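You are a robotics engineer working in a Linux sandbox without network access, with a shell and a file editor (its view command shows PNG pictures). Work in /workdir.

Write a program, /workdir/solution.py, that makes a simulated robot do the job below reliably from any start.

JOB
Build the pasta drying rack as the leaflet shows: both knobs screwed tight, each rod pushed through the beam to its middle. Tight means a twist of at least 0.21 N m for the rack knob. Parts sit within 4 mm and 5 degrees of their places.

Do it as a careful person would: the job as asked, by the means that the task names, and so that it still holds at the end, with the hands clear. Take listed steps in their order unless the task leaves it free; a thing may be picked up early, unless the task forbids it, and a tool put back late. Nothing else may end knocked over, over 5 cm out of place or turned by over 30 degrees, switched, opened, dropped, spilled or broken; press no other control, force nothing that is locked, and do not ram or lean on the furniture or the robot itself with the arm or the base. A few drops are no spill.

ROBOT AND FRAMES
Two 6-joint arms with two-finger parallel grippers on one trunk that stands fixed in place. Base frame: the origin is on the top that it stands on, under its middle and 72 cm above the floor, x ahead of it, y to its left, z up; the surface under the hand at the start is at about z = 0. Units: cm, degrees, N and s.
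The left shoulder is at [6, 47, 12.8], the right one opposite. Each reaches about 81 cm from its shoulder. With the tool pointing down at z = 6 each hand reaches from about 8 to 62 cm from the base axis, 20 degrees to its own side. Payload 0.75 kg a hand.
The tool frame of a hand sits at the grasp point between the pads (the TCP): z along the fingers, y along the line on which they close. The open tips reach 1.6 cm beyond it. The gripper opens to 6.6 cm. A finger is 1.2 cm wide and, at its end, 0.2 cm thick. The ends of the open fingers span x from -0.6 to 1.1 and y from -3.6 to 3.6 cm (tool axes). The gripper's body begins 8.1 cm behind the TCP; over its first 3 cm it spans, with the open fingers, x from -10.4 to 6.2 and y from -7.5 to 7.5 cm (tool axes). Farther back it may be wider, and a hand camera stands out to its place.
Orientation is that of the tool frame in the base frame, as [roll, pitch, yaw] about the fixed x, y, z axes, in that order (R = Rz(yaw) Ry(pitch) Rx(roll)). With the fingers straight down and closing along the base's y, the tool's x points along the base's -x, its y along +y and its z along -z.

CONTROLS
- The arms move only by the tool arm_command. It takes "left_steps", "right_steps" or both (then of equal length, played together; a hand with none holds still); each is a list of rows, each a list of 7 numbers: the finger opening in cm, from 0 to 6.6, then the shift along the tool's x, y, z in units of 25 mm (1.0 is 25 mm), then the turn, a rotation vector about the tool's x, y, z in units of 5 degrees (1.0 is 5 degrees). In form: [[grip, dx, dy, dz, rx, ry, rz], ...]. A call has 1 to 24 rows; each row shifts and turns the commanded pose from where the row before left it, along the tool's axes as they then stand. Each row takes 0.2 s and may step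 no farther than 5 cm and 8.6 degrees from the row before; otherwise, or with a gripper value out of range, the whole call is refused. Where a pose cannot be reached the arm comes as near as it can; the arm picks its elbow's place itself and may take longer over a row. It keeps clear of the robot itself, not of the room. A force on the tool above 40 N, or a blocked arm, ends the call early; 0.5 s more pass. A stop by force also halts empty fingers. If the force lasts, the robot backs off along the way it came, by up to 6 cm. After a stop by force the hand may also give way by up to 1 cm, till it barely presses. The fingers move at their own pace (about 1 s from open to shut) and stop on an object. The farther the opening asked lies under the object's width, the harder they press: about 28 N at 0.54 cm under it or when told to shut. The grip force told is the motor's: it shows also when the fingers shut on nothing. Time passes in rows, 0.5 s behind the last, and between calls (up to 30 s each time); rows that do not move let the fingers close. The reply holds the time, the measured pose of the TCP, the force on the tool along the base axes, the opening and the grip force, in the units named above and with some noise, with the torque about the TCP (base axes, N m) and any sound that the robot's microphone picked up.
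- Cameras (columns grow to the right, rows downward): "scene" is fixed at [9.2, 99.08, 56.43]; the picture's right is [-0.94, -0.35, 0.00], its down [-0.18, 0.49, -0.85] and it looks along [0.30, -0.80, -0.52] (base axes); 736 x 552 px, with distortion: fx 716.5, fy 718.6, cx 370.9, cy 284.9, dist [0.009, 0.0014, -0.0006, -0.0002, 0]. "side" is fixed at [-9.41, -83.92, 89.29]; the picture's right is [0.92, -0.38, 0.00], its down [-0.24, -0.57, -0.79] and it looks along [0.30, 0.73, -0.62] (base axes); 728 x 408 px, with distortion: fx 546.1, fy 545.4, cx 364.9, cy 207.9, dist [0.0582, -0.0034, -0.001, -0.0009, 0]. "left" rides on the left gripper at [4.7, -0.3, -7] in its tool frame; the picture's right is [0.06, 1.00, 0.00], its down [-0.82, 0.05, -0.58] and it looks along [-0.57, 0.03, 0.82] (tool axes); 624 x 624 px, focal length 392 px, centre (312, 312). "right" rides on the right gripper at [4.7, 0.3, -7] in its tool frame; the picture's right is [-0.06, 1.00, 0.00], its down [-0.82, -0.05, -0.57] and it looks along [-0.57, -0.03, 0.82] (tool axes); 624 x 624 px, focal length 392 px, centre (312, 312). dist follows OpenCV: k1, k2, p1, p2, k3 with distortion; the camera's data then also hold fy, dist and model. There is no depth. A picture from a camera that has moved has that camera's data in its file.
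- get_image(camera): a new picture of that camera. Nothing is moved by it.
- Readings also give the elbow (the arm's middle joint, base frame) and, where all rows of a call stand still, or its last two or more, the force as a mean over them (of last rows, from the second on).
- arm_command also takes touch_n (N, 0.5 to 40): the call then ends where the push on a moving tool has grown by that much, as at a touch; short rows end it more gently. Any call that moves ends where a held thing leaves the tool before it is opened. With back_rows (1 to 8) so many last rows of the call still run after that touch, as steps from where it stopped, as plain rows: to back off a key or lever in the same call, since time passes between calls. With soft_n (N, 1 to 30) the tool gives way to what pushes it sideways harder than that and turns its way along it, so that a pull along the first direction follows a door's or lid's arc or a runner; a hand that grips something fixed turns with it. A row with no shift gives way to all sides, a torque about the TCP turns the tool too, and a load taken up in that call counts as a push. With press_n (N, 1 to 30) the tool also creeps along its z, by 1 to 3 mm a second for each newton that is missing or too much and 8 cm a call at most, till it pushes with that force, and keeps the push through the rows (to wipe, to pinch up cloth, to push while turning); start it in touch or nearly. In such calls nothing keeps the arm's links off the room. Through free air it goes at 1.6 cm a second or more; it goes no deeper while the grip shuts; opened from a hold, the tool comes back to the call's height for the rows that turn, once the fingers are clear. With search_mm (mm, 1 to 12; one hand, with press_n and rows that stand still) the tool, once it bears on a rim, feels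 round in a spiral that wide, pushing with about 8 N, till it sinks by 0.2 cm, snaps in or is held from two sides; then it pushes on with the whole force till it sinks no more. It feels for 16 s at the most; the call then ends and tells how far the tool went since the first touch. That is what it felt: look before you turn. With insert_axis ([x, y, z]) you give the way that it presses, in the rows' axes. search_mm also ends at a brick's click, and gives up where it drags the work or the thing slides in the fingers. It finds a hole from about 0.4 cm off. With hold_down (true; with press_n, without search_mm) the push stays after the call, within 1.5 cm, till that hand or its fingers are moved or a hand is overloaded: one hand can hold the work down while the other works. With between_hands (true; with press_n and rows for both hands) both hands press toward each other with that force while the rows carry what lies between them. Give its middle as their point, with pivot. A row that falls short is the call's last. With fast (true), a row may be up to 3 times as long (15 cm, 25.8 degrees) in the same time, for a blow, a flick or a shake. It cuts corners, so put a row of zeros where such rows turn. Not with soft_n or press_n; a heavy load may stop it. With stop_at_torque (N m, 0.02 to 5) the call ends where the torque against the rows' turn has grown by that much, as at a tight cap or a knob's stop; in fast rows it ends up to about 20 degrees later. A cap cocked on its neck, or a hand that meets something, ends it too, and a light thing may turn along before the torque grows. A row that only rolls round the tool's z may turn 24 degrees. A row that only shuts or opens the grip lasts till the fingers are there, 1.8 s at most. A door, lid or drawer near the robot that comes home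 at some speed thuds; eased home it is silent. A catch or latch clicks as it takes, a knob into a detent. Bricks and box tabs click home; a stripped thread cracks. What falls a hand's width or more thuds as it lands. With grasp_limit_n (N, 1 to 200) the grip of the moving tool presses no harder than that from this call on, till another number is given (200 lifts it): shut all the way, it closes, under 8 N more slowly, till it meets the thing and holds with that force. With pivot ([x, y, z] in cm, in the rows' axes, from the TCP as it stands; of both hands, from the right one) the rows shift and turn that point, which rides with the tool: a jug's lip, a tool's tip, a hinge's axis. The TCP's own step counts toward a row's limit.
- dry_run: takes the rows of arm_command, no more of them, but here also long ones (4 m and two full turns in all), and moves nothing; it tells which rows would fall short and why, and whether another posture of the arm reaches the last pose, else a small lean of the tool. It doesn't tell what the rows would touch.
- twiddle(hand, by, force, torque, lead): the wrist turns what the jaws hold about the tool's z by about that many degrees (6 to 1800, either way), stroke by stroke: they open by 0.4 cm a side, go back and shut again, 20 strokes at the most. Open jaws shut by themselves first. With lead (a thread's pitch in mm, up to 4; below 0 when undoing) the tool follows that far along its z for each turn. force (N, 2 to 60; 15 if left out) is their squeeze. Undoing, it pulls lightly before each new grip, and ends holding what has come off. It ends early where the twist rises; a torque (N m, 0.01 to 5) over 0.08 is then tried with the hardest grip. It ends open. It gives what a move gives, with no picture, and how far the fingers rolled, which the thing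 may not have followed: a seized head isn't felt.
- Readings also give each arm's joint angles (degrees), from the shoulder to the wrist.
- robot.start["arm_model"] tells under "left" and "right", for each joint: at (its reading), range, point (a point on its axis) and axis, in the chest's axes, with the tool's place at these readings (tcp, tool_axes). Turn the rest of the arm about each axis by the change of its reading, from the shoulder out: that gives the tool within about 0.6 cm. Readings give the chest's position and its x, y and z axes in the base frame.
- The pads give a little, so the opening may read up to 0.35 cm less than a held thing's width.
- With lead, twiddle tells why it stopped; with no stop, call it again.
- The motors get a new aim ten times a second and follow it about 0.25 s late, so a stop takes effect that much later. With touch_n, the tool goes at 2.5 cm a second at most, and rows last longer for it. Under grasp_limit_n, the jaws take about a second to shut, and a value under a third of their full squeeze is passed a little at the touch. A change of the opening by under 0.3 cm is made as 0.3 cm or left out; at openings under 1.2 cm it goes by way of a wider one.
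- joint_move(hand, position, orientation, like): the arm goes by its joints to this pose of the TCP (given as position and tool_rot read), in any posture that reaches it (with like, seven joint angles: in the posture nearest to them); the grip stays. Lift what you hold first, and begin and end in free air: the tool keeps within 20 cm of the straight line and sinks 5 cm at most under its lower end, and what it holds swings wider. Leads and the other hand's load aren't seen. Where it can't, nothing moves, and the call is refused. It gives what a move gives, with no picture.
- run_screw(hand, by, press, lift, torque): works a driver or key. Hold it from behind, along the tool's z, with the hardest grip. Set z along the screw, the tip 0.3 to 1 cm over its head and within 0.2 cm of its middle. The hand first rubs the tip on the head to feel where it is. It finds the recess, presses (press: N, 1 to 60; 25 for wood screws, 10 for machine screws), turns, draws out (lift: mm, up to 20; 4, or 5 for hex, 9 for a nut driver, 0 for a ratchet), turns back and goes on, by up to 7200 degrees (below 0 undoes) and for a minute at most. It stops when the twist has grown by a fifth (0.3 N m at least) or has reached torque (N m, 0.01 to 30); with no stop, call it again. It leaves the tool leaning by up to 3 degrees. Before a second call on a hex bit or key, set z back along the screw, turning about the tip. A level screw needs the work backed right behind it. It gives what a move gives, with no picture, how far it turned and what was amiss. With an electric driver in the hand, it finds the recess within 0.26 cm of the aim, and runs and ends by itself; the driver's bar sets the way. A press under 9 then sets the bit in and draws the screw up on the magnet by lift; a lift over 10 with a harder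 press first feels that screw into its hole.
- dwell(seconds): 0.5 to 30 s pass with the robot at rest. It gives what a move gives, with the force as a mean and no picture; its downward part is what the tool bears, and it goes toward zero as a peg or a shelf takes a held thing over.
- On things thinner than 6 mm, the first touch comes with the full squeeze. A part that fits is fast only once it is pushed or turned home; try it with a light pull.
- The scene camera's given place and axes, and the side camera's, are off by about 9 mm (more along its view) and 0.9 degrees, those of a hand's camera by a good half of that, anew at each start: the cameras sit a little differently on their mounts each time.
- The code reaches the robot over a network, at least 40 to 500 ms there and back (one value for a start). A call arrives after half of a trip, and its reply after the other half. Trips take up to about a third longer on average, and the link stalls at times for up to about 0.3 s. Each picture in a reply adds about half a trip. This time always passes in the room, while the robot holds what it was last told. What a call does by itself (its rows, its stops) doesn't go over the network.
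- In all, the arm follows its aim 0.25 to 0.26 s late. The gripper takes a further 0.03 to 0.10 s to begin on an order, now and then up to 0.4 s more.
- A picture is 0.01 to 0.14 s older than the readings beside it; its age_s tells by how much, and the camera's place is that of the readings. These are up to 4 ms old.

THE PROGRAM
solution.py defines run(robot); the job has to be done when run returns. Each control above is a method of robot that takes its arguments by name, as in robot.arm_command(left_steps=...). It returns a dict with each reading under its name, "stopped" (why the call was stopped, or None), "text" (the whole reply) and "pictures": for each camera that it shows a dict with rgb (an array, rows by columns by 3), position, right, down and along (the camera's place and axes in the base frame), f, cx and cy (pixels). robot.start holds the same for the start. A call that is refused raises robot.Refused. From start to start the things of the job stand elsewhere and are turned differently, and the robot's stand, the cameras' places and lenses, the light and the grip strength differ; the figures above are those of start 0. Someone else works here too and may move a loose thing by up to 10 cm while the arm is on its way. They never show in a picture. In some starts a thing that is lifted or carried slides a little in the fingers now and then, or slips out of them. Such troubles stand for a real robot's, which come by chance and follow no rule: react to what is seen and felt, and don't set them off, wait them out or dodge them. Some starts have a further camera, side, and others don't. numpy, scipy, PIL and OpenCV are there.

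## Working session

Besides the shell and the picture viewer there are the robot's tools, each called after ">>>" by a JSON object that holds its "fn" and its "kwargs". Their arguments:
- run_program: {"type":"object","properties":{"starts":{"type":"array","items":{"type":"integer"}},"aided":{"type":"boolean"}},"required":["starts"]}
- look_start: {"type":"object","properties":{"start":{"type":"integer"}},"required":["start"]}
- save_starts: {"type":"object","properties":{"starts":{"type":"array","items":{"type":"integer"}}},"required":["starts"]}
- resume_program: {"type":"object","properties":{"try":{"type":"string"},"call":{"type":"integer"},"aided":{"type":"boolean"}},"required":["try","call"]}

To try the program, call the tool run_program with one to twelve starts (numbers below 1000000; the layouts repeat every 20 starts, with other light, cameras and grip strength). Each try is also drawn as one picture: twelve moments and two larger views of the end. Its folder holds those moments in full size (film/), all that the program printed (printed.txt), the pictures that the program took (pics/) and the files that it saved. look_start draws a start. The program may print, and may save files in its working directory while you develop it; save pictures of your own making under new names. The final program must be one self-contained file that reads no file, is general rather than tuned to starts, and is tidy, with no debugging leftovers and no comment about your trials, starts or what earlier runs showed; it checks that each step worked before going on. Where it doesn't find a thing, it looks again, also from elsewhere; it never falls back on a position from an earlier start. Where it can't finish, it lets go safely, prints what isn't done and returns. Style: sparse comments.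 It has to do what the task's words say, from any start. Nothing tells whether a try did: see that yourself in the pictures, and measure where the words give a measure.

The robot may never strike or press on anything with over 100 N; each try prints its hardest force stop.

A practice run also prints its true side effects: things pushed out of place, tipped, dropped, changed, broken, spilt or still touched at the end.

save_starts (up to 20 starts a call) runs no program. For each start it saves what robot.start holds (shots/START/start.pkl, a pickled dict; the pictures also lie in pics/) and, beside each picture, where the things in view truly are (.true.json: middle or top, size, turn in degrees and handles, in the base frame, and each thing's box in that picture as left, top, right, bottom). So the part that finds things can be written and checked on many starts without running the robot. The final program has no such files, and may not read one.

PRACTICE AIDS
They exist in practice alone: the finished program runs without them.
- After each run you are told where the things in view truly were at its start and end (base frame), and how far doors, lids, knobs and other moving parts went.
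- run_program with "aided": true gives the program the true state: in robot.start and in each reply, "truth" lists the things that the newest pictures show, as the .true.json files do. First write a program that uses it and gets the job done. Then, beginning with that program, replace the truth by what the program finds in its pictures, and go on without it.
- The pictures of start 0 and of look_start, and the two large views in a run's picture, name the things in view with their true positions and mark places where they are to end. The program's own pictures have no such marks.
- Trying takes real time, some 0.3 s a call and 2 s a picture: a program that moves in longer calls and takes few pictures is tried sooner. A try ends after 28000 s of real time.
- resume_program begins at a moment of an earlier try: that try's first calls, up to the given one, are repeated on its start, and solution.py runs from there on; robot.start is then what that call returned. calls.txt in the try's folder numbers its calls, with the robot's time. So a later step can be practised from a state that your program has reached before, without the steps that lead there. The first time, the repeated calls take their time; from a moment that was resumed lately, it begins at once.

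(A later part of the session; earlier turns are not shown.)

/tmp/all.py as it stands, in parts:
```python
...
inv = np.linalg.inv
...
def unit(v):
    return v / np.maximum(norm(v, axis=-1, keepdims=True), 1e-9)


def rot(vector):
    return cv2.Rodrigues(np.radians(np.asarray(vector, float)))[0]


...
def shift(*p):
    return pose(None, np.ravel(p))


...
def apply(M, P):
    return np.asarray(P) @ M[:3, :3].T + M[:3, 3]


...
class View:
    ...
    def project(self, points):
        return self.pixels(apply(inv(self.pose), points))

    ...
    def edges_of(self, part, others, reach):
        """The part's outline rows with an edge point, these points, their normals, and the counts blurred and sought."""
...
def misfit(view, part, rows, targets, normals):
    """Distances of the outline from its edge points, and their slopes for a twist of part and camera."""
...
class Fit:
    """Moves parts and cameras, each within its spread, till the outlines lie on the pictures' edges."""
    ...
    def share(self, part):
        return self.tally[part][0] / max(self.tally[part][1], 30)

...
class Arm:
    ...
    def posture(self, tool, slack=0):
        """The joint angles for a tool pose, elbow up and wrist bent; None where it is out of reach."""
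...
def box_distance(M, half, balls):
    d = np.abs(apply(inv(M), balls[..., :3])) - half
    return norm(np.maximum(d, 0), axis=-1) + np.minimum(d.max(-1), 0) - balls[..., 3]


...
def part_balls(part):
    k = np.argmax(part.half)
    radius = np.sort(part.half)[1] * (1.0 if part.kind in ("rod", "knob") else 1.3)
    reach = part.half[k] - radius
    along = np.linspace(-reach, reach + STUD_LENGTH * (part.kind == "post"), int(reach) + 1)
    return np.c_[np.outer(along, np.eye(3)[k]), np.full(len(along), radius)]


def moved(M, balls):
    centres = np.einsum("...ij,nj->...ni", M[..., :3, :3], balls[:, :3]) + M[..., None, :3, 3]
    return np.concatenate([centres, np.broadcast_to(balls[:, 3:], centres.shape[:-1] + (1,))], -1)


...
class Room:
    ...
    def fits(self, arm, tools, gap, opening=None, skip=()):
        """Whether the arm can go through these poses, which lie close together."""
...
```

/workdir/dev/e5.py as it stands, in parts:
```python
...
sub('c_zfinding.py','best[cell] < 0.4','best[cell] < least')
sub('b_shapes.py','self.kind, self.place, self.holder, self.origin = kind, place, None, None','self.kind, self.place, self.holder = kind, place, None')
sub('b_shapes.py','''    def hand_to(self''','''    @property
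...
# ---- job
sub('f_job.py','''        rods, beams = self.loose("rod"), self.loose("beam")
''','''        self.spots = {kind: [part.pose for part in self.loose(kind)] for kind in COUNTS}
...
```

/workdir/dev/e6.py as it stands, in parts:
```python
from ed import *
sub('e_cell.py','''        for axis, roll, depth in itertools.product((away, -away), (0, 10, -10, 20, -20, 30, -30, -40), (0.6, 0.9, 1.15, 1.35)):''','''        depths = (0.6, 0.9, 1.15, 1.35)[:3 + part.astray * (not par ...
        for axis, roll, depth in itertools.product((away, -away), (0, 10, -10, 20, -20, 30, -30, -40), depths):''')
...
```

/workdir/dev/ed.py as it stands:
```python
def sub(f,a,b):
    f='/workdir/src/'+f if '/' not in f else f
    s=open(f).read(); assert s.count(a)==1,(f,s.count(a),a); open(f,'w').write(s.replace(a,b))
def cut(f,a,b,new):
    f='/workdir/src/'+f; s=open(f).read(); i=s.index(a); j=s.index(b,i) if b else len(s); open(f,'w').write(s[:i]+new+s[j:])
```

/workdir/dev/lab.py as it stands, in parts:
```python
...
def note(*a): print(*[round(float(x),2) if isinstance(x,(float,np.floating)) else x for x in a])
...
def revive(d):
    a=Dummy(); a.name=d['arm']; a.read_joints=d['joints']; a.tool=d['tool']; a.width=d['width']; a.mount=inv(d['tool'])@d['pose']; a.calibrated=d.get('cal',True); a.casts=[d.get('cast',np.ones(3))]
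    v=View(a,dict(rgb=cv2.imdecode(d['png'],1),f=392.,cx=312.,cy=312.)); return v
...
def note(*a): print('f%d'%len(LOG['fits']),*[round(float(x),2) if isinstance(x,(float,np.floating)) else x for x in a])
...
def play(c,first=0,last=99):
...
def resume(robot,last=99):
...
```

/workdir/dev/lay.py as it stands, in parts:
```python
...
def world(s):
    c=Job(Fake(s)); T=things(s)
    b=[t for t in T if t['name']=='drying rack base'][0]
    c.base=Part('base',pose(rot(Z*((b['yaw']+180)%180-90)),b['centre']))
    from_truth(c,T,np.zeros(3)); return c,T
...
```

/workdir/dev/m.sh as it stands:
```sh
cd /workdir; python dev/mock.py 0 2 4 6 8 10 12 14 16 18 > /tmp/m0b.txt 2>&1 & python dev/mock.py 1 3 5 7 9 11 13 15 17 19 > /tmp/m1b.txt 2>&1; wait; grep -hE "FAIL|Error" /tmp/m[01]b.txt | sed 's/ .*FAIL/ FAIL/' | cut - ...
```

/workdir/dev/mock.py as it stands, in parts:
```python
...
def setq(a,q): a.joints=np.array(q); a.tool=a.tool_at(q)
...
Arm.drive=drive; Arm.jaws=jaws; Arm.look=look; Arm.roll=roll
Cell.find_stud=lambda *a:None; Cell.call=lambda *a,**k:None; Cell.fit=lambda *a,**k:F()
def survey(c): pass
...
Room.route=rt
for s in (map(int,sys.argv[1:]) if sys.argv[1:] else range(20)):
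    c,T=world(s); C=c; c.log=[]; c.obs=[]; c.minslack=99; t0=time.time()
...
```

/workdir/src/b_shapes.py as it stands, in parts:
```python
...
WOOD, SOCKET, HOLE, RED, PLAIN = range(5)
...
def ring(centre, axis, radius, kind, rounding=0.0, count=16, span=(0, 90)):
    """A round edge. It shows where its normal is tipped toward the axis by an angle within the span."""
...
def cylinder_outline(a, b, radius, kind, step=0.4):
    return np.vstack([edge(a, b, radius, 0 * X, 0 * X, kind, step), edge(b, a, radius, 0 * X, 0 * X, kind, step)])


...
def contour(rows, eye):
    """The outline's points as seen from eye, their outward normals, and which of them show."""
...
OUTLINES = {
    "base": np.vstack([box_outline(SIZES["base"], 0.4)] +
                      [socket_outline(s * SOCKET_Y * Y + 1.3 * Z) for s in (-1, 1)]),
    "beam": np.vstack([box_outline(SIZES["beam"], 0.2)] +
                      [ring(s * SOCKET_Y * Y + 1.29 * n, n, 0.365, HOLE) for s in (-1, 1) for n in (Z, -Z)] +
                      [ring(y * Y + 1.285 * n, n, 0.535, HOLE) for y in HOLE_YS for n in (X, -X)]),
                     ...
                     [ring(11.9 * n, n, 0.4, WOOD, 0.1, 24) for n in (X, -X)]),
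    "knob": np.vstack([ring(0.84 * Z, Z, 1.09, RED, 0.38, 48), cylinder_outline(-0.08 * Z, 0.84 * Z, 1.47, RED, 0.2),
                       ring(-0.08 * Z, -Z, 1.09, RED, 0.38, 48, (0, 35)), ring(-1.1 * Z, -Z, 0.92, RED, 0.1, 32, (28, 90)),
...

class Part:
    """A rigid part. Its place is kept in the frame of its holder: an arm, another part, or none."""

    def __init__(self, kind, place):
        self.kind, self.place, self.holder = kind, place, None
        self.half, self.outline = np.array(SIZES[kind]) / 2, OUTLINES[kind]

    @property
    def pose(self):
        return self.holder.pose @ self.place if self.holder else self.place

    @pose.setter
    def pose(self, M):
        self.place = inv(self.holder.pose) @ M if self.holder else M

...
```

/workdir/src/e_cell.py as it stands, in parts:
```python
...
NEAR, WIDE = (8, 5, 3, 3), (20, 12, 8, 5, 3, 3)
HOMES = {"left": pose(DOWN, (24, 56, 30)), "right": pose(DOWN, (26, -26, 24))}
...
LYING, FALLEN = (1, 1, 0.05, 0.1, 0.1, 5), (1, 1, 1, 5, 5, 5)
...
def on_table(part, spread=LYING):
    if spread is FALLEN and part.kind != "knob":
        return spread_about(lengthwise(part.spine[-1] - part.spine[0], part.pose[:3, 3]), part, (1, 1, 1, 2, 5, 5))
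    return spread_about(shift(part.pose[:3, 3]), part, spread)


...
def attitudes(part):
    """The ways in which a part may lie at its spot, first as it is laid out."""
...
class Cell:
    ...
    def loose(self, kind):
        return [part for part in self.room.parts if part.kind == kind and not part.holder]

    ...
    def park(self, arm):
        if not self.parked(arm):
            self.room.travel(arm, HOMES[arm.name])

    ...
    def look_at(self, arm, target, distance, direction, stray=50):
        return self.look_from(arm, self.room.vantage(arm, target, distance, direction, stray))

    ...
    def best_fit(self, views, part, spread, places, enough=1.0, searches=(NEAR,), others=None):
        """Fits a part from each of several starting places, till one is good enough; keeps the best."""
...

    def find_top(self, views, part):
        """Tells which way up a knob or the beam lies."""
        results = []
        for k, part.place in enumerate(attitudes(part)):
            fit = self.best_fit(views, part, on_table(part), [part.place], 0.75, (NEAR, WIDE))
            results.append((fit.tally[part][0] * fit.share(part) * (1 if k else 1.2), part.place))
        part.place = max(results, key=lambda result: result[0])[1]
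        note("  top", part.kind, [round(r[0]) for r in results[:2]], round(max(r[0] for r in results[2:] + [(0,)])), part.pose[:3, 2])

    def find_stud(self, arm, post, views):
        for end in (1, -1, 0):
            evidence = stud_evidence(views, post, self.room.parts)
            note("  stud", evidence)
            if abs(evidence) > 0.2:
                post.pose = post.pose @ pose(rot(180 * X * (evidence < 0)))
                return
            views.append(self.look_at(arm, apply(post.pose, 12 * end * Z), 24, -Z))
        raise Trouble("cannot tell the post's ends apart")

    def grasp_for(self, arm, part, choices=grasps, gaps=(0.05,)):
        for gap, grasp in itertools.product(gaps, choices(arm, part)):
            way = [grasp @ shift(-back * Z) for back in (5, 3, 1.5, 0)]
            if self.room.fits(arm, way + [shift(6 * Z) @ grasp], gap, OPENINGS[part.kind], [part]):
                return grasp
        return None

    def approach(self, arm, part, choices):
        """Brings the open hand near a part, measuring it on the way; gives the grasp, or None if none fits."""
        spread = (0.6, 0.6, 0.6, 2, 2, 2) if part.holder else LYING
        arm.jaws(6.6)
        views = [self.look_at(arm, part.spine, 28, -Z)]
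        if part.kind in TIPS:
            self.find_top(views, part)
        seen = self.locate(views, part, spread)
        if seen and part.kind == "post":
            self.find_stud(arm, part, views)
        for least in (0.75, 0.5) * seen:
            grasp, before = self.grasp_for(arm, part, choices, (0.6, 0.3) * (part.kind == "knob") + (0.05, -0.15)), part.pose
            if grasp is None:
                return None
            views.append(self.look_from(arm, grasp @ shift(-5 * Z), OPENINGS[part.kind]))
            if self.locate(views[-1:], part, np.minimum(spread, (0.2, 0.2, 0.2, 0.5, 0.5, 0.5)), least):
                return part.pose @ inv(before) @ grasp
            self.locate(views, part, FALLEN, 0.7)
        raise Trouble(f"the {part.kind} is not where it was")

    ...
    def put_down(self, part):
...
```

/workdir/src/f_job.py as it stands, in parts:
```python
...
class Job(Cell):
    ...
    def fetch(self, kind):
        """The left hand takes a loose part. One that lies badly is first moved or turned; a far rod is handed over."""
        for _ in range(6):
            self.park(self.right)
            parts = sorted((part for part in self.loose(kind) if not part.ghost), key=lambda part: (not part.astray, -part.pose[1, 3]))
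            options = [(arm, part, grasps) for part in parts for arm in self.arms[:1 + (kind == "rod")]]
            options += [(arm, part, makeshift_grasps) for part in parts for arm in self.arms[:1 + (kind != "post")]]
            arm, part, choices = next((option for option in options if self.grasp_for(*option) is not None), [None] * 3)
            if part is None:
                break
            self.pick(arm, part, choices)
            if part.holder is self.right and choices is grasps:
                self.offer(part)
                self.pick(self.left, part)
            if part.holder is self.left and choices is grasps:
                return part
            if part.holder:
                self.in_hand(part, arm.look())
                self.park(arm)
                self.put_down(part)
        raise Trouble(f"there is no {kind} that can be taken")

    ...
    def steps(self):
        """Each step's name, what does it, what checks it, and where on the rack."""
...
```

```bash
cd /workdir; python - <<'E'
import sys; sys.path.insert(0,'dev')
from ed import *
sub('f_job.py','''        for _ in range(6):
            self.park(self.right)
            parts''','''        self.park(self.right)
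        for _ in range(6):
            parts''')
sub('f_job.py','''                self.park(arm)
                self.put_down(part)
''','''                self.park(self.right)
                self.put_down(part)
            self.park(arm)
''')
sub('dev/mock.py','Cell.find_stud=lambda *a:None;','Cell.find_stud=Cell.find_top=lambda *a:None;')
s=open('dev/mock.py').read(); s=s[:s.index('for s in (map(int')]
s+='''
import copy
kind=sys.argv[1]
def n(*a):
    if a[0].strip()=='put': C.log.append('put(g%g %d,%d z%.1f l%d)'%(a[2],*a[3][:2],a[4][2],a[5]))
lab.note=n
pick=Cell.pick
def pk(c,arm,part,choices=grasps): c.log.append(arm.name[0]+choices.__name__[0]); pick(c,arm,part,choices)
Cell.pick=pk
for s in map(int,sys.argv[2:]):
    c,T=world(s); C=c; c.log=[]; c.obs=[]; c.minslack=99; rng=np.random.default_rng(s)
    for a in c.arms: setq(a,a.posture(HOMES[a.name]))
    for name,step,check,*w in list(c.steps())[1:{'beam':5,'knob':7}[kind]]: step(*w)
    c.park(c.left); c0=c
    for k in range(4):
        c=C=copy.deepcopy(c0); c.log=[]; t0=time.time(); p=c.loose(kind)[0]
        while 1:
            if kind=='knob':
                p.place=shift(rng.uniform(8,48),rng.uniform(-20,55),1.2); p.place=attitudes(p)[[1,rng.integers(2,26)][k%2]]
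            else:
                p.place=pose(rot(rng.normal()*20*Z),(rng.uniform(15,48),rng.uniform(5,45),1.4)); p.place=attitudes(p)[1]
            B=[o.box for o in c.room.parts if o is not p]+c.room.pedestals+list(c.room.fixtures.values())
            if min(box_distance(*b,moved(p.pose,part_balls(p))).min() for b in B)>0: break
        at=p.pose[:3,3].round(),p.pose[:3,2].round(1)
        try: c.fetch(kind)
        except Trouble as e: c.log.append(f'FAIL {e}')
        print(s,*at,'%.0fs'%(time.time()-t0),*c.log,flush=True)
'''
open('dev/mock2.py','w').write(s)
E
(timeout 550 python dev/mock2.py knob 0 2 4 6 8 10 12 > /tmp/k0.txt 2>&1 & timeout 550 python dev/mock2.py beam 1 3 5 7 9 > /tmp/k1.txt 2>&1; wait); cat /tmp/k0.txt /tmp/k1.txt | cut -c1-180
```

```text
0 [45. 25.  1.] [ 0.  0. -1.] 50s lm put(g2 46,32 z-1.0 l14) lm put(g2 46,32 z-1.0 l29) lm put(g2 46,32 z-1.0 l29) lm put(g2 46,32 z-1.0 l29) lm put(g2 46,32 z-1.0 l30) lm put(g2 4
0 [30. 50.  1.] [-1.   0.3  0. ] 7s lm put(g2 30,52 z0.0 l15) lm put(g2 30,52 z1.0 l44) lg
0 [ 9. 35.  1.] [ 0.  0. -1.] 8s lm put(g2 14,28 z0.0 l45) lm put(g2 14,28 z1.0 l45) lg
0 [20. 12.  1.] [0. 1. 0.] 10s lm put(g2 18,12 z0.0 l29) lm put(g2 18,12 z1.0 l45) lg
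2 [18.  2.  1.] [ 0.  0. -1.] 8s lm put(g2 18,8 z0.0 l45) lm put(g2 18,8 z1.0 l44) lg
2 [12. 25.  1.] [-1.  -0.3  0. ] 4s lm put(g2 14,24 z1.0 l45) lg
2 [37. -6.  1.] [ 0.  0. -1.] 17s lm put(g2 22,8 z0.0 l45) lm put(g2 22,8 z0.0 l29) lm put(g2 22,8 z1.0 l45) lg
2 [19. 29.  1.] [ 0.3 -1.   0. ] 1s lm put(g2 18,28 z1.0 l44) lg
4 [46. 18.  1.] [ 0.  0. -1.] 0s FAIL there is no knob that can be taken
4 [11. 26.  1.] [-0.3 -1.   0. ] 10s lm put(g2 14,24 z0.0 l29) lm put(g2 14,24 z1.0 l45) lg
4 [23. 40.  1.] [ 0.  0. -1.] 6s lm put(g2 26,40 z0.0 l45) lm put(g2 26,40 z1.0 l44) lg
4 [43. 21.  1.] [ 0.9 -0.5  0. ] 0s FAIL there is no knob that can be taken
6 [30.  6.  1.] [ 0.  0. -1.] 9s lm put(g2 22,8 z0.0 l45) lm put(g2 22,8 z1.0 l45) lg
6 [23. 54.  1.] [0.9 0.5 0. ] 0s lm put(g2 22,56 z1.0 l45) lg
6 [ 35. -11.   1.] [ 0.  0. -1.] 53s lm put(g2 38,-8 z-1.0 l29) lm put(g2 38,-8 z-1.0 l30) lm put(g2 38,-8 z-1.0 l30) lm put(g2 38,-8 z-1.0 l30) lm put(g2 38,-8 z-1.0 l30) lm put(g
6 [47. 42.  1.] [ 0. -1.  0.] 3s lm put(g2 46,44 z0.0 l0) lm put(g2 46,44 z1.0 l44) lg
8 [21. 54.  1.] [ 0.  0. -1.] 3s lm put(g2 26,56 z0.0 l45) lm put(g2 26,56 z1.0 l45) lg
8 [24. 13.  1.] [0.7 0.7 0. ] 11s lm put(g2 22,12 z0.0 l14) lm put(g2 22,12 z1.0 l45) lg
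8 [12. 16.  1.] [ 0.  0. -1.] 7s lm put(g2 14,16 z0.0 l45) lm put(g2 14,16 z1.0 l45) lg
8 [18. -1.  1.] [ 0.7 -0.7  0. ] 9s lm put(g2 14,0 z0.0 l15) lm put(g2 14,0 z1.0 l44) lg
10 [46. -4.  1.] [ 0.  0. -1.] 6s rm put(g2 26,-4 z0.0 l45) lm put(g2 26,-4 z1.0 l44) lg
10 [14. 18.  1.] [-1.  -0.3  0. ] 2s lm put(g2 14,20 z1.0 l44) lg
10 [13. 32.  1.] [ 0.  0. -1.] 10s lm put(g2 14,24 z0.0 l45) lm put(g2 14,24 z1.0 l45) lg
10 [25. 52.  1.] [-0.9 -0.5  0. ] 5s lm put(g2 26,52 z0.0 l0) lm put(g2 26,52 z1.0 l45) lg
12 [18. 51.  1.] [ 0.  0. -1.] 13s lm put(g2 26,52 z0.0 l45) NOWAY2.5 lm put(g2 26,52 z1.0 l45) lg
12 [15.  6.  1.] [ 0.9 -0.5  0. ] 12s lm put(g2 14,8 z0.0 l29) lm put(g2 14,8 z1.0 l45) lg
12 [17. 30.  1.] [ 0.  0. -1.] 10s lm put(g2 14,24 z0.0 l45) lm put(g2 14,24 z1.0 l45) lg
12 [44. 44.  1.] [ 0.5 -0.9  0. ] 6s lm put(g2 42,44 z0.0 l30) lm put(g2 42,44 z1.0 l45) lg
1 [22. 16.  1.] [ 0.9 -0.3  0. ] 6s lm put(g2 14,16 z1.0 l52) lg
1 [22. 10.  1.] [ 0.9 -0.4  0. ] 12s lm put(g2 18,8 z1.0 l52) lg
1 [48. 35.  1.] [1.  0.2 0. ] 5s lm put(g2 46,60 z1.0 l52) lg
1 [16. 17.  1.] [1.  0.2 0. ] 7s lm put(g2 14,16 z1.0 l54) lg
3 [18. 22.  1.] [ 1.  -0.2  0. ] 6s lm put(g2 14,24 z1.0 l52) lg
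3 [20. 34.  1.] [ 0.8 -0.6  0. ] 6s lm put(g2 14,28 z1.0 l54) lg
3 [18. 39.  1.] [ 1. -0.  0.] 12s lm put(g2 26,48 z1.0 l54) lg
3 [25. 40.  1.] [ 0.9 -0.3  0. ] 6s lm put(g2 30,52 z1.0 l52) lg
5 [44.  8.  1.] [1.  0.2 0. ] 7s lm put(g2 46,52 z1.0 l51) lg
5 [44. 14.  1.] [1.  0.1 0. ] 6s lm put(g2 42,52 z1.0 l52) lg
5 [46. 27.  1.] [ 1.  -0.1  0. ] 5s lm put(g2 46,52 z1.0 l52) lg
5 [46. 42.  1.] [ 1. -0.  0.] 4s lm put(g2 46,52 z1.0 l52) lg
7 [45. 36.  1.] [1. 0. 0.] 4s lm put(g2 38,48 z1.0 l52) lg
7 [42. 37.  1.] [1. 0. 0.] 4s lm put(g2 38,48 z1.0 l51) lg
7 [43. 31.  1.] [1. 0. 0.] 4s lm put(g2 38,48 z1.0 l51) lg
7 [44. 19.  1.] [1. 0. 0.] 7s lm put(g2 22,8 z1.0 l52) lg
9 [45.  6.  1.] [1.  0.1 0. ] 11s lm put(g2 22,-4 z1.0 l54) lg
9 [42. 44.  1.] [ 1. -0.  0.] 4s lm put(g2 42,44 z1.0 l51) lg
9 [48. 44.  1.] [1.  0.1 0. ] 4s lm put(g2 42,44 z1.0 l51) lg
9 [45. 33.  1.] [ 1. -0.  0.] 4s lm put(g2 42,40 z1.0 l52) lg
```

```bash
cd /workdir; python - <<'E'
import sys; sys.path.insert(0,'dev')
from ed import *
sub('e_cell.py','''        for least in (0.75, 0.5) * seen:
            grasp, before = self.grasp_for(arm, part, choices, (0.6, 0.3) * (part.kind == "knob") + (0.05, -0.15)), part.pose
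''','''        gaps = (0.6, 0.3, 0.05, -0.15) if part.kind == "knob" and choices is grasps else (0.05, -0.15)
        for least in (0.75, 0.5) * seen:
            grasp, before = self.grasp_for(arm, part, choices, gaps), part.pose
''')
E
(timeout 550 python dev/mock2.py knob 0 2 6 8 12 14 > /tmp/k0.txt 2>&1 & timeout 550 python dev/mock2.py knob 1 3 5 7 9 11 > /tmp/k1.txt 2>&1; wait); cat /tmp/k0.txt /tmp/k1.txt | sed 's/put(g2 /(/g' | cut -c1-130
cat > solution.py <<'E'
import sys,time; sys.path.insert(0,'/workdir/dev')
from lab import *
def run(robot):
    c,k=resume(robot)
    for p in c.room.parts: p.outline=OUTLINES[p.kind]
    play(c,6,8)
E
```

```text
0 [45. 25.  1.] [ 0.  0. -1.] 15s lm (46,32 z-1.0 l30) lm (42,52 z0.0 l45) lm (42,52 z1.0 l45) lg
0 [30. 50.  1.] [-1.   0.3  0. ] 7s lm (30,52 z0.0 l15) lm (30,52 z1.0 l44) lg
0 [ 9. 35.  1.] [ 0.  0. -1.] 10s lm (14,24 z0.0 l45) lm (14,24 z1.0 l45) lg
0 [20. 12.  1.] [0. 1. 0.] 10s lm (18,12 z0.0 l29) lm (18,12 z1.0 l45) lg
2 [18.  2.  1.] [ 0.  0. -1.] 12s lm (18,8 z0.0 l45) lm (18,8 z1.0 l45) lg
2 [12. 25.  1.] [-1.  -0.3  0. ] 4s lm (14,24 z1.0 l45) lg
2 [37. -6.  1.] [ 0.  0. -1.] 11s lm (22,12 z0.0 l45) lm (22,12 z1.0 l45) lg
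2 [19. 29.  1.] [ 0.3 -1.   0. ] 1s lm (18,28 z1.0 l44) lg
6 [30.  6.  1.] [ 0.  0. -1.] 10s lm (22,12 z0.0 l45) lm (22,12 z1.0 l45) lg
6 [23. 54.  1.] [0.9 0.5 0. ] 0s lm (22,56 z1.0 l45) lg
6 [ 35. -11.   1.] [ 0.  0. -1.] 20s lm (38,-8 z-1.0 l30) lm (22,12 z0.0 l45) lm (22,12 z1.0 l45) lg
6 [47. 42.  1.] [ 0. -1.  0.] 6s lm (46,44 z0.0 l15) lm (46,44 z1.0 l44) lg
8 [21. 54.  1.] [ 0.  0. -1.] 7s lm (26,56 z0.0 l45) lm (26,56 z1.0 l45) lg
8 [24. 13.  1.] [0.7 0.7 0. ] 11s lm (22,12 z0.0 l14) lm (22,12 z1.0 l45) lg
8 [12. 16.  1.] [ 0.  0. -1.] 7s lm (14,16 z0.0 l45) lm (14,16 z1.0 l45) lg
8 [18. -1.  1.] [ 0.7 -0.7  0. ] 9s lm (14,0 z0.0 l15) lm (14,0 z1.0 l44) lg
12 [18. 51.  1.] [ 0.  0. -1.] 11s lm (26,56 z0.0 l45) lm (26,56 z1.0 l45) lg
12 [15.  6.  1.] [ 0.9 -0.5  0. ] 13s lm (14,8 z0.0 l29) lm (14,8 z1.0 l45) lg
12 [17. 30.  1.] [ 0.  0. -1.] 11s lm (14,24 z0.0 l45) lm (14,24 z1.0 l45) lg
12 [44. 44.  1.] [ 0.5 -0.9  0. ] 6s lm (42,44 z0.0 l30) lm (42,44 z1.0 l45) lg
14 [41.  7.  1.] [ 0.  0. -1.] 10s lm (22,12 z0.0 l45) lm (22,12 z1.0 l45) lg
14 [27. 23.  1.] [-1.   0.3  0. ] 4s lm (26,24 z1.0 l45) lg
14 [ 38. -15.   1.] [ 0.  0. -1.] 7s rm (42,-8 z0.0 l45) lm (34,4 z1.0 l45) lg
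14 [37. 10.  1.] [-0.7  0.7  0. ] 0s FAIL there is no knob that can be taken
1 [28. 51.  1.] [ 0.  0. -1.] 4s lm (26,52 z0.0 l45) lm (26,52 z1.0 l45) lg
1 [25. 42.  1.] [ 1. -0.  0.] 13s lm (26,44 z0.0 l0) lm (26,44 z1.0 l45) lg
1 [16. -0.  1.] [ 0.  0. -1.] 8s lm (18,4 z0.0 l45) lm (18,4 z1.0 l45) lg
1 [47. 52.  1.] [0.3 1.  0. ] 0s lm (46,56 z1.0 l45) lg
3 [11. -2.  1.] [ 0.  0. -1.] 9s lm (18,4 z0.0 l45) lm (18,4 z1.0 l45) lg
3 [25. 16.  1.] [ 1. -0.  0.] 15s lm (26,16 z0.0 l0) lm (26,16 z1.0 l45) lg
3 [24. 19.  1.] [ 0.  0. -1.] 8s lm (22,20 z0.0 l45) lm (22,20 z1.0 l45) lg
3 [46.  1.  1.] [1.  0.3 0. ] 10s lm (22,4 z0.0 l45) lm (22,4 z1.0 l45) lg
5 [23. 11.  1.] [ 0.  0. -1.] 9s lm (18,12 z0.0 l45) lm (18,12 z1.0 l45) lg
5 [34. -2.  1.] [ 1. -0.  0.] 0s FAIL there is no knob that can be taken
5 [47. 47.  1.] [ 0.  0. -1.] 4s lm (42,52 z0.0 l45) lm (42,52 z1.0 l45) lg
5 [42.  9.  1.] [-0.7  0.7  0. ] 0s FAIL there is no knob that can be taken
7 [33. 47.  1.] [ 0.  0. -1.] 4s lm (34,52 z0.0 l45) lm (34,52 z1.0 l45) lg
7 [17.  3.  1.] [-1.  0.  0.] 11s lm (18,4 z0.0 l15) lm (18,4 z1.0 l45) lg
7 [ 43. -20.   1.] [ 0.  0. -1.] 8s rm (26,0 z0.0 l45) lm (26,0 z1.0 l45) lg
7 [20.  1.  1.] [-1.   0.3  0. ] 10s lm (22,0 z0.0 l15) lm (22,0 z1.0 l45) lg
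9 [43.  2.  1.] [ 0.  0. -1.] 12s lm (18,8 z0.0 l45) lm (18,8 z1.0 l45) lg
9 [39. 34.  1.] [-0.5  0.9  0. ] 0s FAIL there is no knob that can be taken
9 [45. 45.  1.] [ 0.  0. -1.] 4s lm (42,48 z0.0 l45) lm (42,48 z1.0 l45) lg
9 [ 9. 13.  1.] [-0.5 -0.9  0. ] 9s lm (14,12 z0.0 l0) lm (14,12 z1.0 l44) lg
11 [13. 17.  1.] [ 0.  0. -1.] 10s lm (14,16 z0.0 l45) lm (14,16 z1.0 l45) lg
11 [ 9. -9.  1.] [-0.5  0.9  0. ] 7s rm (26,-4 z0.0 l0) lm (26,-4 z1.0 l45) lg
11 [ 45. -15.   1.] [ 0.  0. -1.] 8s rm (30,-4 z0.0 l45) lm (30,-4 z1.0 l45) lg
11 [46. 27.  1.] [ 0.7 -0.7  0. ] 6s lm (46,28 z0.0 l15) lm (42,28 z1.0 l45) lg
```

```bash
cd /workdir; tail -2 runs/056_start70/calls.txt runs/057_start65/calls.txt
```

```text
tail: option used in invalid context -- 2
```

>>> {"fn": "resume_program", "kwargs": {"try": "runs/057_start65", "call": 298, "aided": true}}

```text
start 65: the program ran to its end; ended at 1228 s after 278 calls; force stops 0; side effects: none; picture: runs/062_start65/film.png
truly, at the start (base frame, cm): drying rack base middle [31.9, 17.5, 1.3], turned -94.0 degrees; drilled beam middle [43.8, 16.1, 1.4], turned 84.0 degrees; rack post middle [43.7, 48.8, 1.1], turned -100.0 degrees; rack post middle [34.2, 37.5, 1.1], turned -90.0 degrees; drying rod middle [30.9, -5.4, 1.7], turned -93.0 degrees; drying rod middle [30.0, -9.3, 1.7], turned -93.0 degrees; drying rod middle [30.3, -13.4, 1.7], turned -93.0 degrees; drying rod middle [30.5, -17.4, 1.7], turned -93.0 degrees; drying rod middle [29.7, -21.3, 1.7], turned -93.0 degrees; drying rod middle [29.7, -25.3, 1.7], turned -93.0 degrees; drying rod middle [29.0, -29.3, 1.7], turned -93.0 degrees; rack knob middle [19.3, 8.9, 1.2], turned -29.0 degrees; rack knob middle [15.5, 21.3,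 1.2], turned 102.0 degrees; rod rest middle [30.0, -17.4, 1.0], turned -93.0 degrees; press barrel middle [32.0, -39.5, 4.8], turned -90.0 degrees; bronze pasta die middle [23.5, -39.0, 0.8], turned 0.0 degrees
truly, at the end (base frame, cm): drying rack base middle [32.2, 25.2, 1.3], turned -94.0 degrees; drilled beam middle [32.3, 25.2, 23.9], turned 86.0 degrees; rack post middle [31.3, 11.3, 13.5], turned 175.0 degrees; rack post middle [33.2, 39.2, 13.5], turned 175.0 degrees; drying rod middle [30.9, -5.4, 1.7], turned -93.0 degrees; drying rod middle [30.0, -9.3, 1.7], turned -93.0 degrees; drying rod middle [30.3, -13.4, 1.7], turned -93.0 degrees; drying rod middle [30.5, -17.4, 1.7], turned -93.0 degrees; drying rod middle [29.7, -21.3, 1.7], turned -93.0 degrees; drying rod middle [29.7, -25.3, 1.7], turned -93.0 degrees; drying rod middle [29.0, -29.3, 1.7], turned -93.0 degrees; rack knob middle [31.3, 11.3, 26.5], turned 118.0 degrees; rack knob middle [33.2, 39.2, 26.5], turned -121.0 degrees; press barrel middle [32.0, -39.5, 4.8], turned -90.0 degrees; rod rest middle [30.0, -17.4, 1.0], turned -93.0 degrees; bronze pasta die middle [23.5, -39.0, 0.8], turned 0.0 degrees
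```

```bash
cd /workdir; grep -vE "^ *$|found|anchor|STOPPED|  stop " runs/062_start65/printed.txt | cut -c1-150 | head -70
```

```text
from /workdir/runs/057_start65/c100.pkl
## the right knob
f50   top knob [56, 72] 10 [-0. -0. -1.]
f51   locate knob 0.95 70 [ 0.   -0.   -0.01  0.   -0.    0.91] 0.05
f101   top knob [49, 43] 15 [-0.  0.  1.]
f102   locate knob 0.86 48 [ 0.   -0.    0.01 -0.   -0.   -0.07] 0.05
f103   locate knob 0.9 52 [-0.01  0.08  0.04  0.    0.   -0.  ] 0.04
f103   grasp off [-0.09  0.   -0.09  0.03 -0.06 -0.11] t 647.0
f104   in hand knob 1.0 31 [-0.02  0.01 -0.03 -0.    0.88 -0.  ]
f105   rack 1.0 163 [ 0.09  0.05  0.04 -0.02  0.17 -0.06]
f106   beam 0.96 200 [-0.    0.01  0.    0.01 -0.03 -0.04]
f106   knob at [ -0.02 -14.12   3.07]
f106   stroke 6 [-0.03 -0.04 -0.06 -0.03 -0.01 -0.04] [0.   0.18 0.21 0.25 0.19 0.  ]
f106   stroke 7 [-0.03 -0.04 -0.06 -0.03 -0.01 -0.04] [0.   0.16 0.28 0.33]
f107   rack 1.0 106 [-0.07  0.03  0.03  0.02  0.13 -0.01]
f108   beam 1.0 175 [-0.01 -0.    0.    0.02  0.    0.05]
f110   inspect knob -14.0 76 0.72 0.06 [-0.01  0.01 -0.15  0.04  0.1  -0.  ]
== checkpoint c6 call 397 t 830.6
## the left knob
f160   top knob [77, 75] 12 [ 0. -0.  1.]
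f161   locate knob 0.98 65 [ 0.    0.   -0.01  0.    0.   -1.89] 0.05
f163   locate knob 0.55 26 [-0.1  -0.07 -0.01  0.   -0.   -0.01] 0.05
f164   locate knob 0.92 108 [-0.04 -0.01 -0.4   0.37  2.14  0.1 ] 0.07
f165   locate knob 0.77 43 [-0.03  0.03 -0.    0.   -0.   -0.  ] 0.04
f165   grasp off [-0.02 -0.02 -0.02  0.18 -0.13 -0.29] t 861.1
f183   in hand knob 0.7 21 [-0.17 -0.01  0.49 -0.   -6.5  -0.  ]
f183   put knob 2 [22.  20.   1.2] [0. 0. 1.] 4.49
f233   top knob [49, 65] 9 [ 0. -0. -1.]
f234   locate knob 0.9 72 [-0.   -0.   -0.01  0.   -0.   -0.02] 0.05
f284   top knob [49, 65] 9 [ 0. -0. -1.]
f285   locate knob 0.9 70 [ 0.   -0.   -0.01  0.   -0.    0.17] 0.06
f287   locate knob 0.56 25 [-0.14  0.04 -0.02 -0.    0.   -0.01] 0.09
f288   locate knob 0.86 104 [ 0.03  0.01 -0.16  0.81  1.21  0.85] 0.06
f289   locate knob 0.78 33 [ 0.05  0.05 -0.01 -0.    0.   -0.  ] 0.07
f289   grasp off [-0.01 -0.01  0.02  0.24 -0.   -0.32] t 935.3
f307   in hand knob 0.78 29 [-0.25  0.01  0.15  0.04  1.86 -0.02]
f307   put knob 2 [22.   20.    1.47] [-0.17 -0.98  0.  ] 41.99
f359   top knob [17, 12] 21 [-0.07 -1.    0.  ]
f361   locate knob 0.7 29 [ 0.01 -0.   -0.01 -0.   -0.79 -0.  ] 0.07
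f363   locate knob 0.74 42 [ 0.02  0.04 -0.11  0.   -0.03  0.  ] 0.06
f364   locate knob 0.78 92 [ 0.04  0.19  0.   -1.89 -3.93 -0.02] 0.05
f365   locate knob 0.89 50 [-0.02 -0.01  0.03  0.   -0.02 -0.  ] 0.06
f365   grasp off [-0.06  0.03  0.07  0.   -0.04  0.01] t 992.4
f368   in hand knob 0.82 27 [-0.13  0.01 -0.06 -0.02  4.83 -0.01]
f368   put knob 2 [22.  20.   1.2] [0. 0. 1.] 38.47
f418   top knob [62, 46] 16 [0. 0. 1.]
f419   locate knob 0.91 48 [ 0.    0.    0.   -0.    0.   -0.08] 0.05
f420   locate knob 0.91 49 [-0.01  0.09  0.02 -0.    0.   -0.  ] 0.04
f420   grasp off [-0.04 -0.    0.09 -0.1  -0.1  -0.02] t 1039.5
f421   in hand knob 1.0 33 [-0.02  0.01 -0.05 -0.    1.72 -0.  ]
f422   rack 1.0 45 [-0.02 -0.04  0.04 -0.01  0.03 -0.03]
f423   beam 0.85 52 [ 0.01 -0.01 -0.    0.    0.14  0.05]
f423   knob at [ 0.05 13.99  3.05]
f423   stroke 6 [-0.05 -0.01 -0.05  0.01 -0.07 -0.04] [0.   0.11 0.15 0.18 0.23 0.26 0.21 0.15]
f423   stroke 7 [-0.05 -0.01 -0.05  0.01 -0.07 -0.04] [0.   0.18 0.22 0.27 0.27 0.28 0.3  0.27 0.18]
f424   rack 0.91 162 [-0.05  0.04  0.01  0.02  0.12 -0.2 ]
f425   beam 0.96 128 [ 0.01  0.01 -0.03 -0.    0.01 -0.08]
f427   inspect knob 14.0 80 0.81 0.05 [-0.03 -0.02 -0.15 -0.04  0.13  0.  ]
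== checkpoint c7 call 576 t 1228.3
ALL DONE
real 585 cpu 28 t 1228.3 
```

```bash
cd /workdir; cat > dev/t45.py <<'E'
import sys; sys.path.insert(0,'/workdir/dev')
from lab import *
def crop(v,k,half=2.3,S=400):
    p=k.pose[:3,3]; u=v.project(p); d=apply(inv(v.pose),p)[2]
    r=int(392*half/d); im=cv2.copyMakeBorder(v.rgb[:,:,::-1],200,200,200,200,0); x,y=u.astype(int)+200; s=S/(2*r)
    im=cv2.resize(im[y-r:y+r,x-r:x+r],(S,S),interpolation=cv2.INTER_CUBIC)
    P,_,ok=contour(k.outline,apply(inv(k.pose),v.pose[:3,3]))
    for w in v.project(apply(k.pose,P[ok])): cv2.circle(im,tuple(((w+200.5-[x-r,y-r])*s).astype(int).tolist()),2,(0,255,0),-1)
    return im
def load(run,n):
    D=pickle.load(open(f'/workdir/runs/{run}/views.pkl','rb')); F=pickle.load(open(f'/workdir/runs/{run}/fits.pkl','rb'))
    return D,F
def get(D,F,n):
    i,ps=F[n-1][-1]; v=revive(D[i]); return v,[Part(k,v.pose@M) for k,M,f in ps if f][0]
if __name__=='__main__':
    D,F=load(sys.argv[1],0); out=[crop(*get(D,F,int(n))) for n in sys.argv[2:]]
    out+=[out[0]*0]*(-len(out)%3)
    cv2.imwrite('/workdir/pics/a.png',np.vstack([np.hstack(out[i:i+3]) for i in range(0,len(out),3)]))
E
python dev/t45.py 062_start65 161 289 307 361 365 368 420 421 427
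```

```text
(no output)
```

View /workdir/pics/a.png

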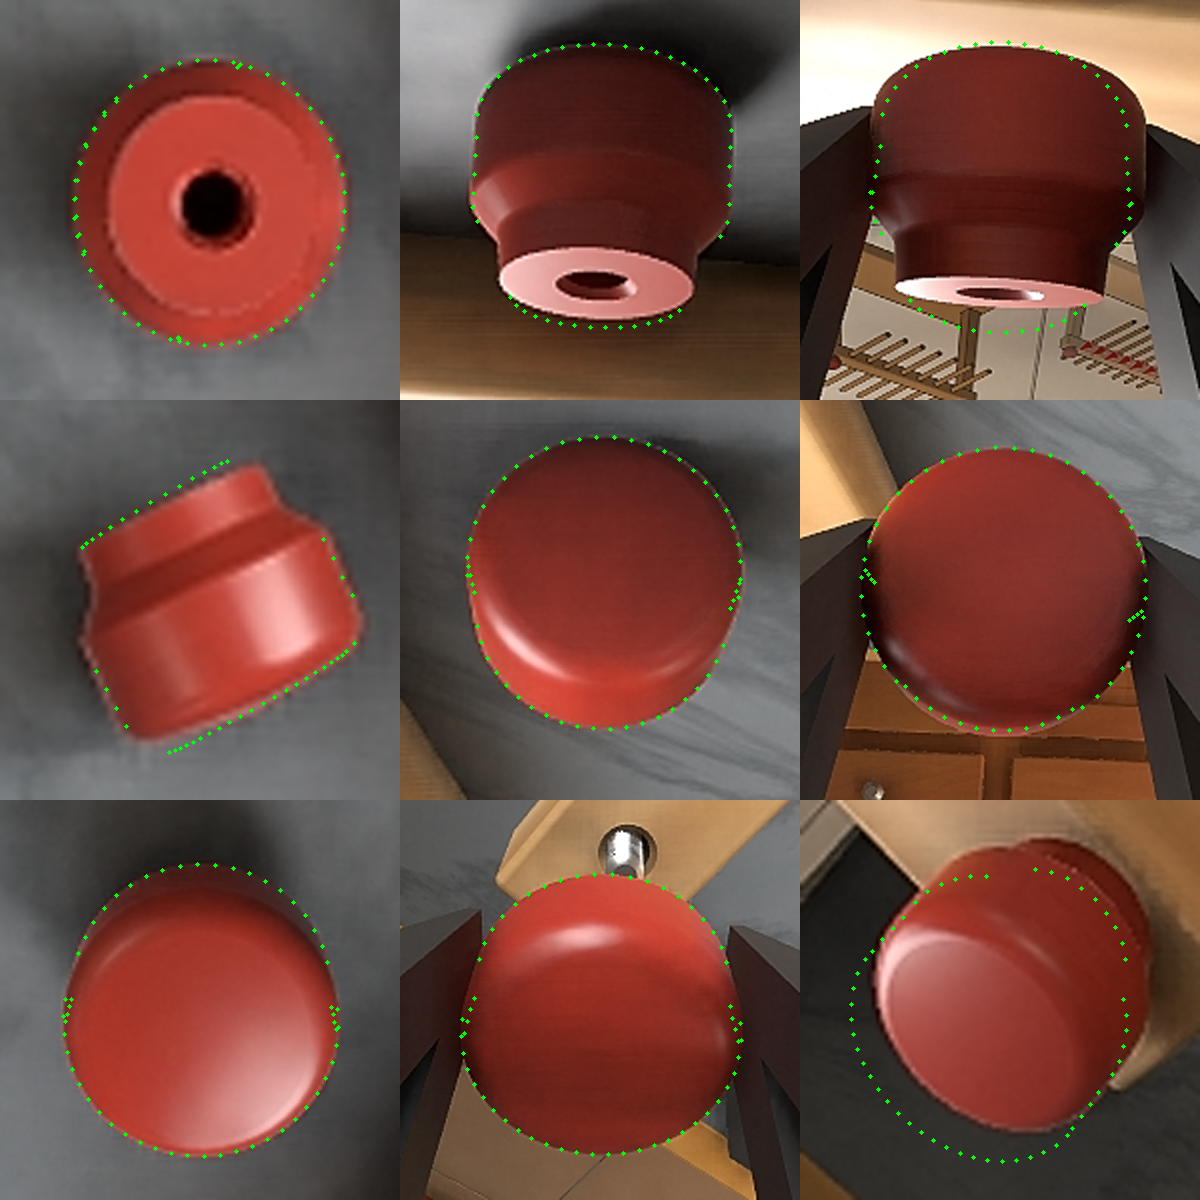

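```bash
cd /workdir; cat > dev/t46.py <<'E'
import sys; sys.path.insert(0,'/workdir/dev')
from t45 import *
def outline(p):
    top,rt,low,rl,rf,zf,R=p
    return np.vstack([ring((top-rt)*Z,Z,R-rt,RED,rt,48),cylinder_outline(low*Z,(top-rt)*Z,R,RED,0.2),ring(low*Z,-Z,R-rl,RED,rl,48,(0,35)),
      ring((zf+.05)*Z,-Z,rf-.05,RED,0.05,32,(25,90)),ring(zf*Z,-Z,0.33,HOLE,0,24)])
D,F=load('062_start65',0); S=[get(D,F,n) for n in (51,289,307,361,365,368,420,421,426,109,285,103)]
for v,k in S: v.p0=v.pose; k.p0=k.place
def score(p,keep=False):
    o=outline(p); E=[]
    for v,k in S:
        k.outline=o; k.place=k.p0; v.pose=v.p0
        Fit([v],{k:(.5,.5,.5,8,8,8)},reaches=(8,5,3,3))
        rows,t,n,b,s=v.edges_of(k,[],4); e=misfit(v,k,rows,t,n)[0]*apply(inv(v.pose),k.pose[:3,3])[2]/392
        E.append(np.mean(np.minimum(np.abs(e),.06)))
        if keep: k.p0=k.place
    return np.array(E)*100
p=np.array([1.22,.38,-.08,.38,1.02,-1.2,1.47]); print(score(p),score(p).mean())
p=np.array([1.22,.27,-.15,.15,1.08,-1.2,1.47]); best=score(p,True).mean(); best=score(p).mean(); print(best)
for it in range(3):
  for i in (1,2,3,4,5):
    for d in (-.05,.05,-.025,.025):
        q=p.copy(); q[i]+=d; s=score(q).mean()
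        if s<best: best,p=s,q
  print(p.round(3).tolist(),best); score(p,True); best=score(p).mean()
print(score(p))
out=[crop(v,k,S=300) for v,k in S]
cv2.imwrite('/workdir/pics/a.png',np.vstack([np.hstack(out[i:i+4]) for i in range(0,len(out),4)]))
E
python dev/t46.py
```

```text
[1.13 0.68 3.14 3.52 1.24 0.87 1.06 0.19 1.34 1.21 1.15 0.92] 1.3712897479151538
1.5992908392817233
[1.22, 0.295, -0.075, 0.175, 1.005, -1.175, 1.47] 1.3513618832119458
[1.22, 0.295, -0.05, 0.175, 1.005, -1.175, 1.47] 1.1860610477504248
[1.22, 0.32, 0.0, 0.175, 0.93, -1.175, 1.47] 1.0180283131582049
[1.04 0.58 0.37 2.56 0.93 0.81 1.07 0.16 1.15 1.5  0.64 0.94]
```

View /workdir/pics/a.png

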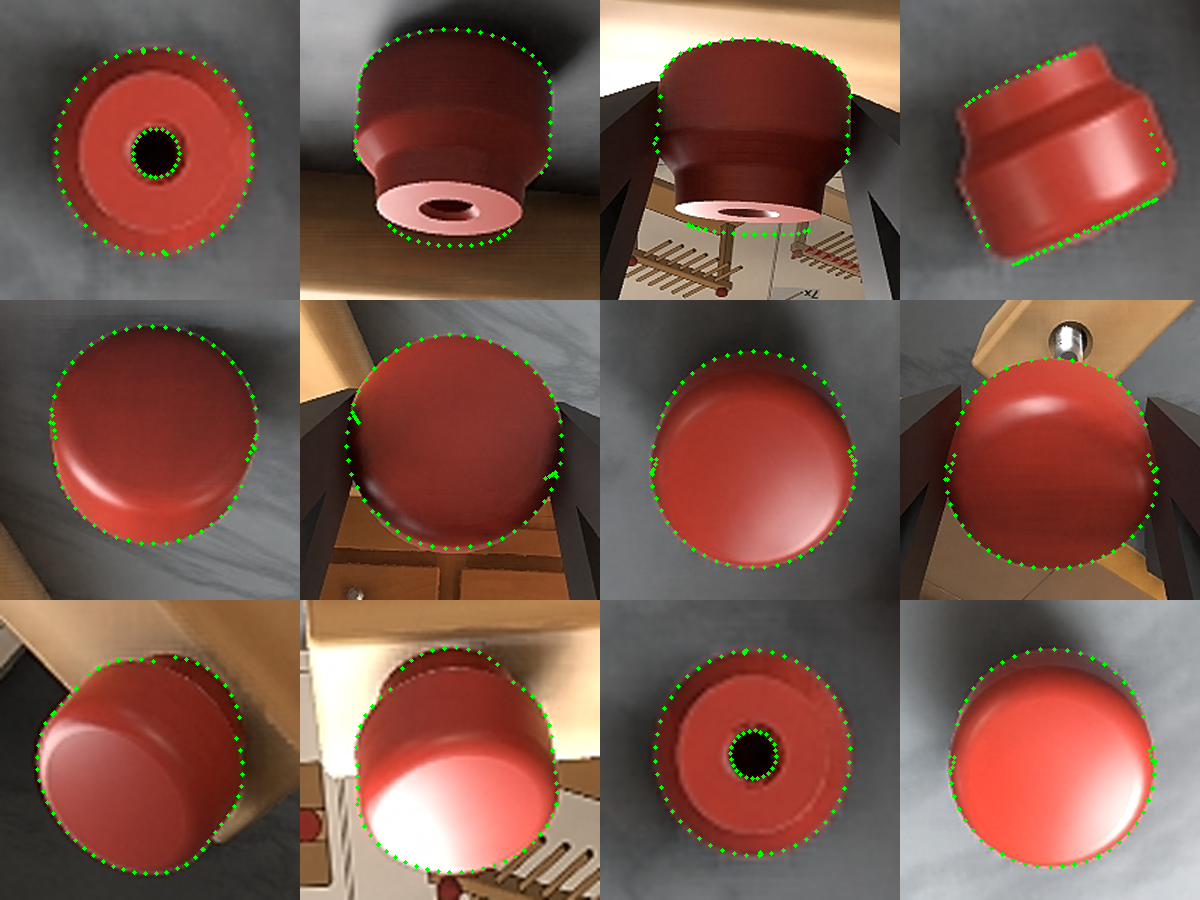

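```bash
cd /workdir; python - <<'E'
import sys; sys.path.insert(0,'dev')
from ed import *
cut('b_shapes.py','    "knob": np.vstack([ring(0.84','}\n\n\nclass Part','''    "knob": np.vstack([ring(0.89 * Z, Z, 1.14, RED, 0.33, 48), cylinder_outline(-0.05 * Z, 0.89 * Z, 1.47, RED, 0.2),
                       ring(-0.05 * Z, -Z, 1.24, RED, 0.23, 48, (0, 35)), ring(-1.07 * Z, -Z, 0.93, RED, 0.1, 32, (27, 90)),
                       ring(-1.17 * Z, -Z, 0.33, HOLE, 0, 24)]),
''')
cut('e_cell.py','    def find_top(','    def find_stud','''    def find_top(self, arm, part, views):
        """Tells which way up a knob or the beam lies; with a second, slanting look unless it is plainly upright."""
        places = attitudes(part)
        for spread in (LYING, FALLEN):
            if spread is FALLEN:
                views.append(self.look_at(arm, part.spine, 23, 0.8 * unit(part.pose[:3, 3] - arm.shoulder) - Z))
            results = []
            for k, part.place in enumerate(places):
                fit = self.best_fit(views, part, on_table(part, spread), [part.place], 0.75, (NEAR, WIDE))
                results.append((fit.tally[part][0] * fit.share(part) * (1 if k else 1.08), fit.share(part), part.place))
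            _, share, part.place = max(results, key=lambda result: result[0])
            note("  top", part.kind, [round(r[0]) for r in results[:2]], round(max(r[0] for r in results[2:] + [(0,)])), share, part.pose[:3, 2:].T.ravel())
            if share > 0.8 and part.pose[2, 2] > 0.7:
                return

''')
sub('e_cell.py','self.find_top(views, part)','self.find_top(arm, part, views)')
E
python dev/t44.py 052_start65 052_start68 052_start69 052_start77
```

```text
65  b[210 0.85 0.00] k[42 0.84 0.29] loc(0.91 0.93 0.04) in(1.00 1.00 0.02) k[41 0.53 0.33] loc(0.91 0.91 0.04) in(1.00 1.00 0.02) ins(0.71 0.83 -0.04)
68  b[232 0.86 0.00] k[41 1.00 0.28] loc(0.97 0.98 0.03) in(1.00 1.00 0.02) ins(0.71 0.76 -0.04) k[44 0.96 0.28] loc(0.95 0.95 0.03) in(1.00 1.00 0.02) ins(0.73 0.87 -0.03)
69  b[158 0.90 0.00] k[42 1.00 0.20] loc(0.93 0.93 0.04) in(1.00 1.00 0.02) ins(0.62 0.77 -0.04) k[41 1.00 0.21] loc(0.93 0.93 0.04) in(1.00 1.00 0.02) ins(0.71 0.86 -0.03)
77  b[149 0.92 0.00] b[216 0.88 0.00] b[155 0.90 0.00] k[41 0.53 0.28] loc(0.93 0.91 0.03) k[87 0.43 0.24] loc(0.95 0.95 0.03) in(1.00 1.00 0.02) ins(0.64 0.75 -0.03) k[44 0.96 0.30] loc(0.91 0.89 0.03) in(1.00 1.00 0.02) ins(0.69 0.81 -0.04)
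```

>>> {"fn": "resume_program", "kwargs": {"try": "runs/056_start70", "call": 290, "aided": true}}

```text
start 70: the program ran to its end; ended at 1586 s after 405 calls; force stops 0; side effects: none; picture: runs/063_start70/film.png
truly, at the start (base frame, cm): drying rack base middle [30.2, 13.4, 1.3], turned -87.0 degrees; drilled beam middle [42.5, 15.0, 1.4], turned -99.0 degrees; rack post middle [27.0, 41.3, 1.1], turned -82.0 degrees; rack post middle [34.3, 34.4, 1.1], turned -90.0 degrees; drying rod middle [27.6, -10.4, 1.7], turned -104.0 degrees; drying rod middle [25.9, -14.1, 1.7], turned -104.0 degrees; drying rod middle [25.4, -18.1, 1.7], turned -104.0 degrees; drying rod middle [24.8, -22.1, 1.7], turned -104.0 degrees; drying rod middle [23.1, -25.8, 1.7], turned -104.0 degrees; drying rod middle [22.3, -29.7, 1.7], turned -104.0 degrees; drying rod middle [20.9, -33.5, 1.7], turned -104.0 degrees; rack knob middle [18.7, 18.0, 1.2], turned 74.0 degrees; rack knob middle [16.9, 26.0, 1.2], turned -145.0 degrees; rod rest middle [24.3, -22.1, 1.0], turned -104.0 degrees; drying rack leaflet middle [64.9, 10.2, 11.8], turned -91.0 degrees; press barrel middle [32.0, -44.5, 4.8], turned -90.0 degrees
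truly, at the end (base frame, cm): drying rack base middle [29.2, 24.9, 1.3], turned -88.0 degrees; drilled beam middle [29.1, 24.9, 23.9], turned -88.0 degrees; rack post middle [29.7, 10.9, 13.5], turned -178.0 degrees; rack post middle [28.6, 38.9, 13.5], turned -179.0 degrees; drying rod middle [27.6, -10.4, 1.7], turned -104.0 degrees; drying rod middle [25.9, -14.1, 1.7], turned -104.0 degrees; drying rod middle [25.4, -18.1, 1.7], turned -104.0 degrees; drying rod middle [24.8, -22.1, 1.7], turned -104.0 degrees; drying rod middle [23.1, -25.8, 1.7], turned -104.0 degrees; drying rod middle [22.3, -29.7, 1.7], turned -104.0 degrees; drying rod middle [20.9, -33.5, 1.7], turned -104.0 degrees; rack knob middle [29.6, 11.0, 26.5], turned -150.0 degrees; rack knob middle [28.5, 38.9, 26.5], turned -173.0 degrees; rod rest middle [24.3, -22.1, 1.0], turned -104.0 degrees; press barrel middle [32.0, -44.5, 4.8], turned -90.0 degrees; bronze pasta die middle [23.5, -44.0, 0.8], turned 0.0 degrees
```

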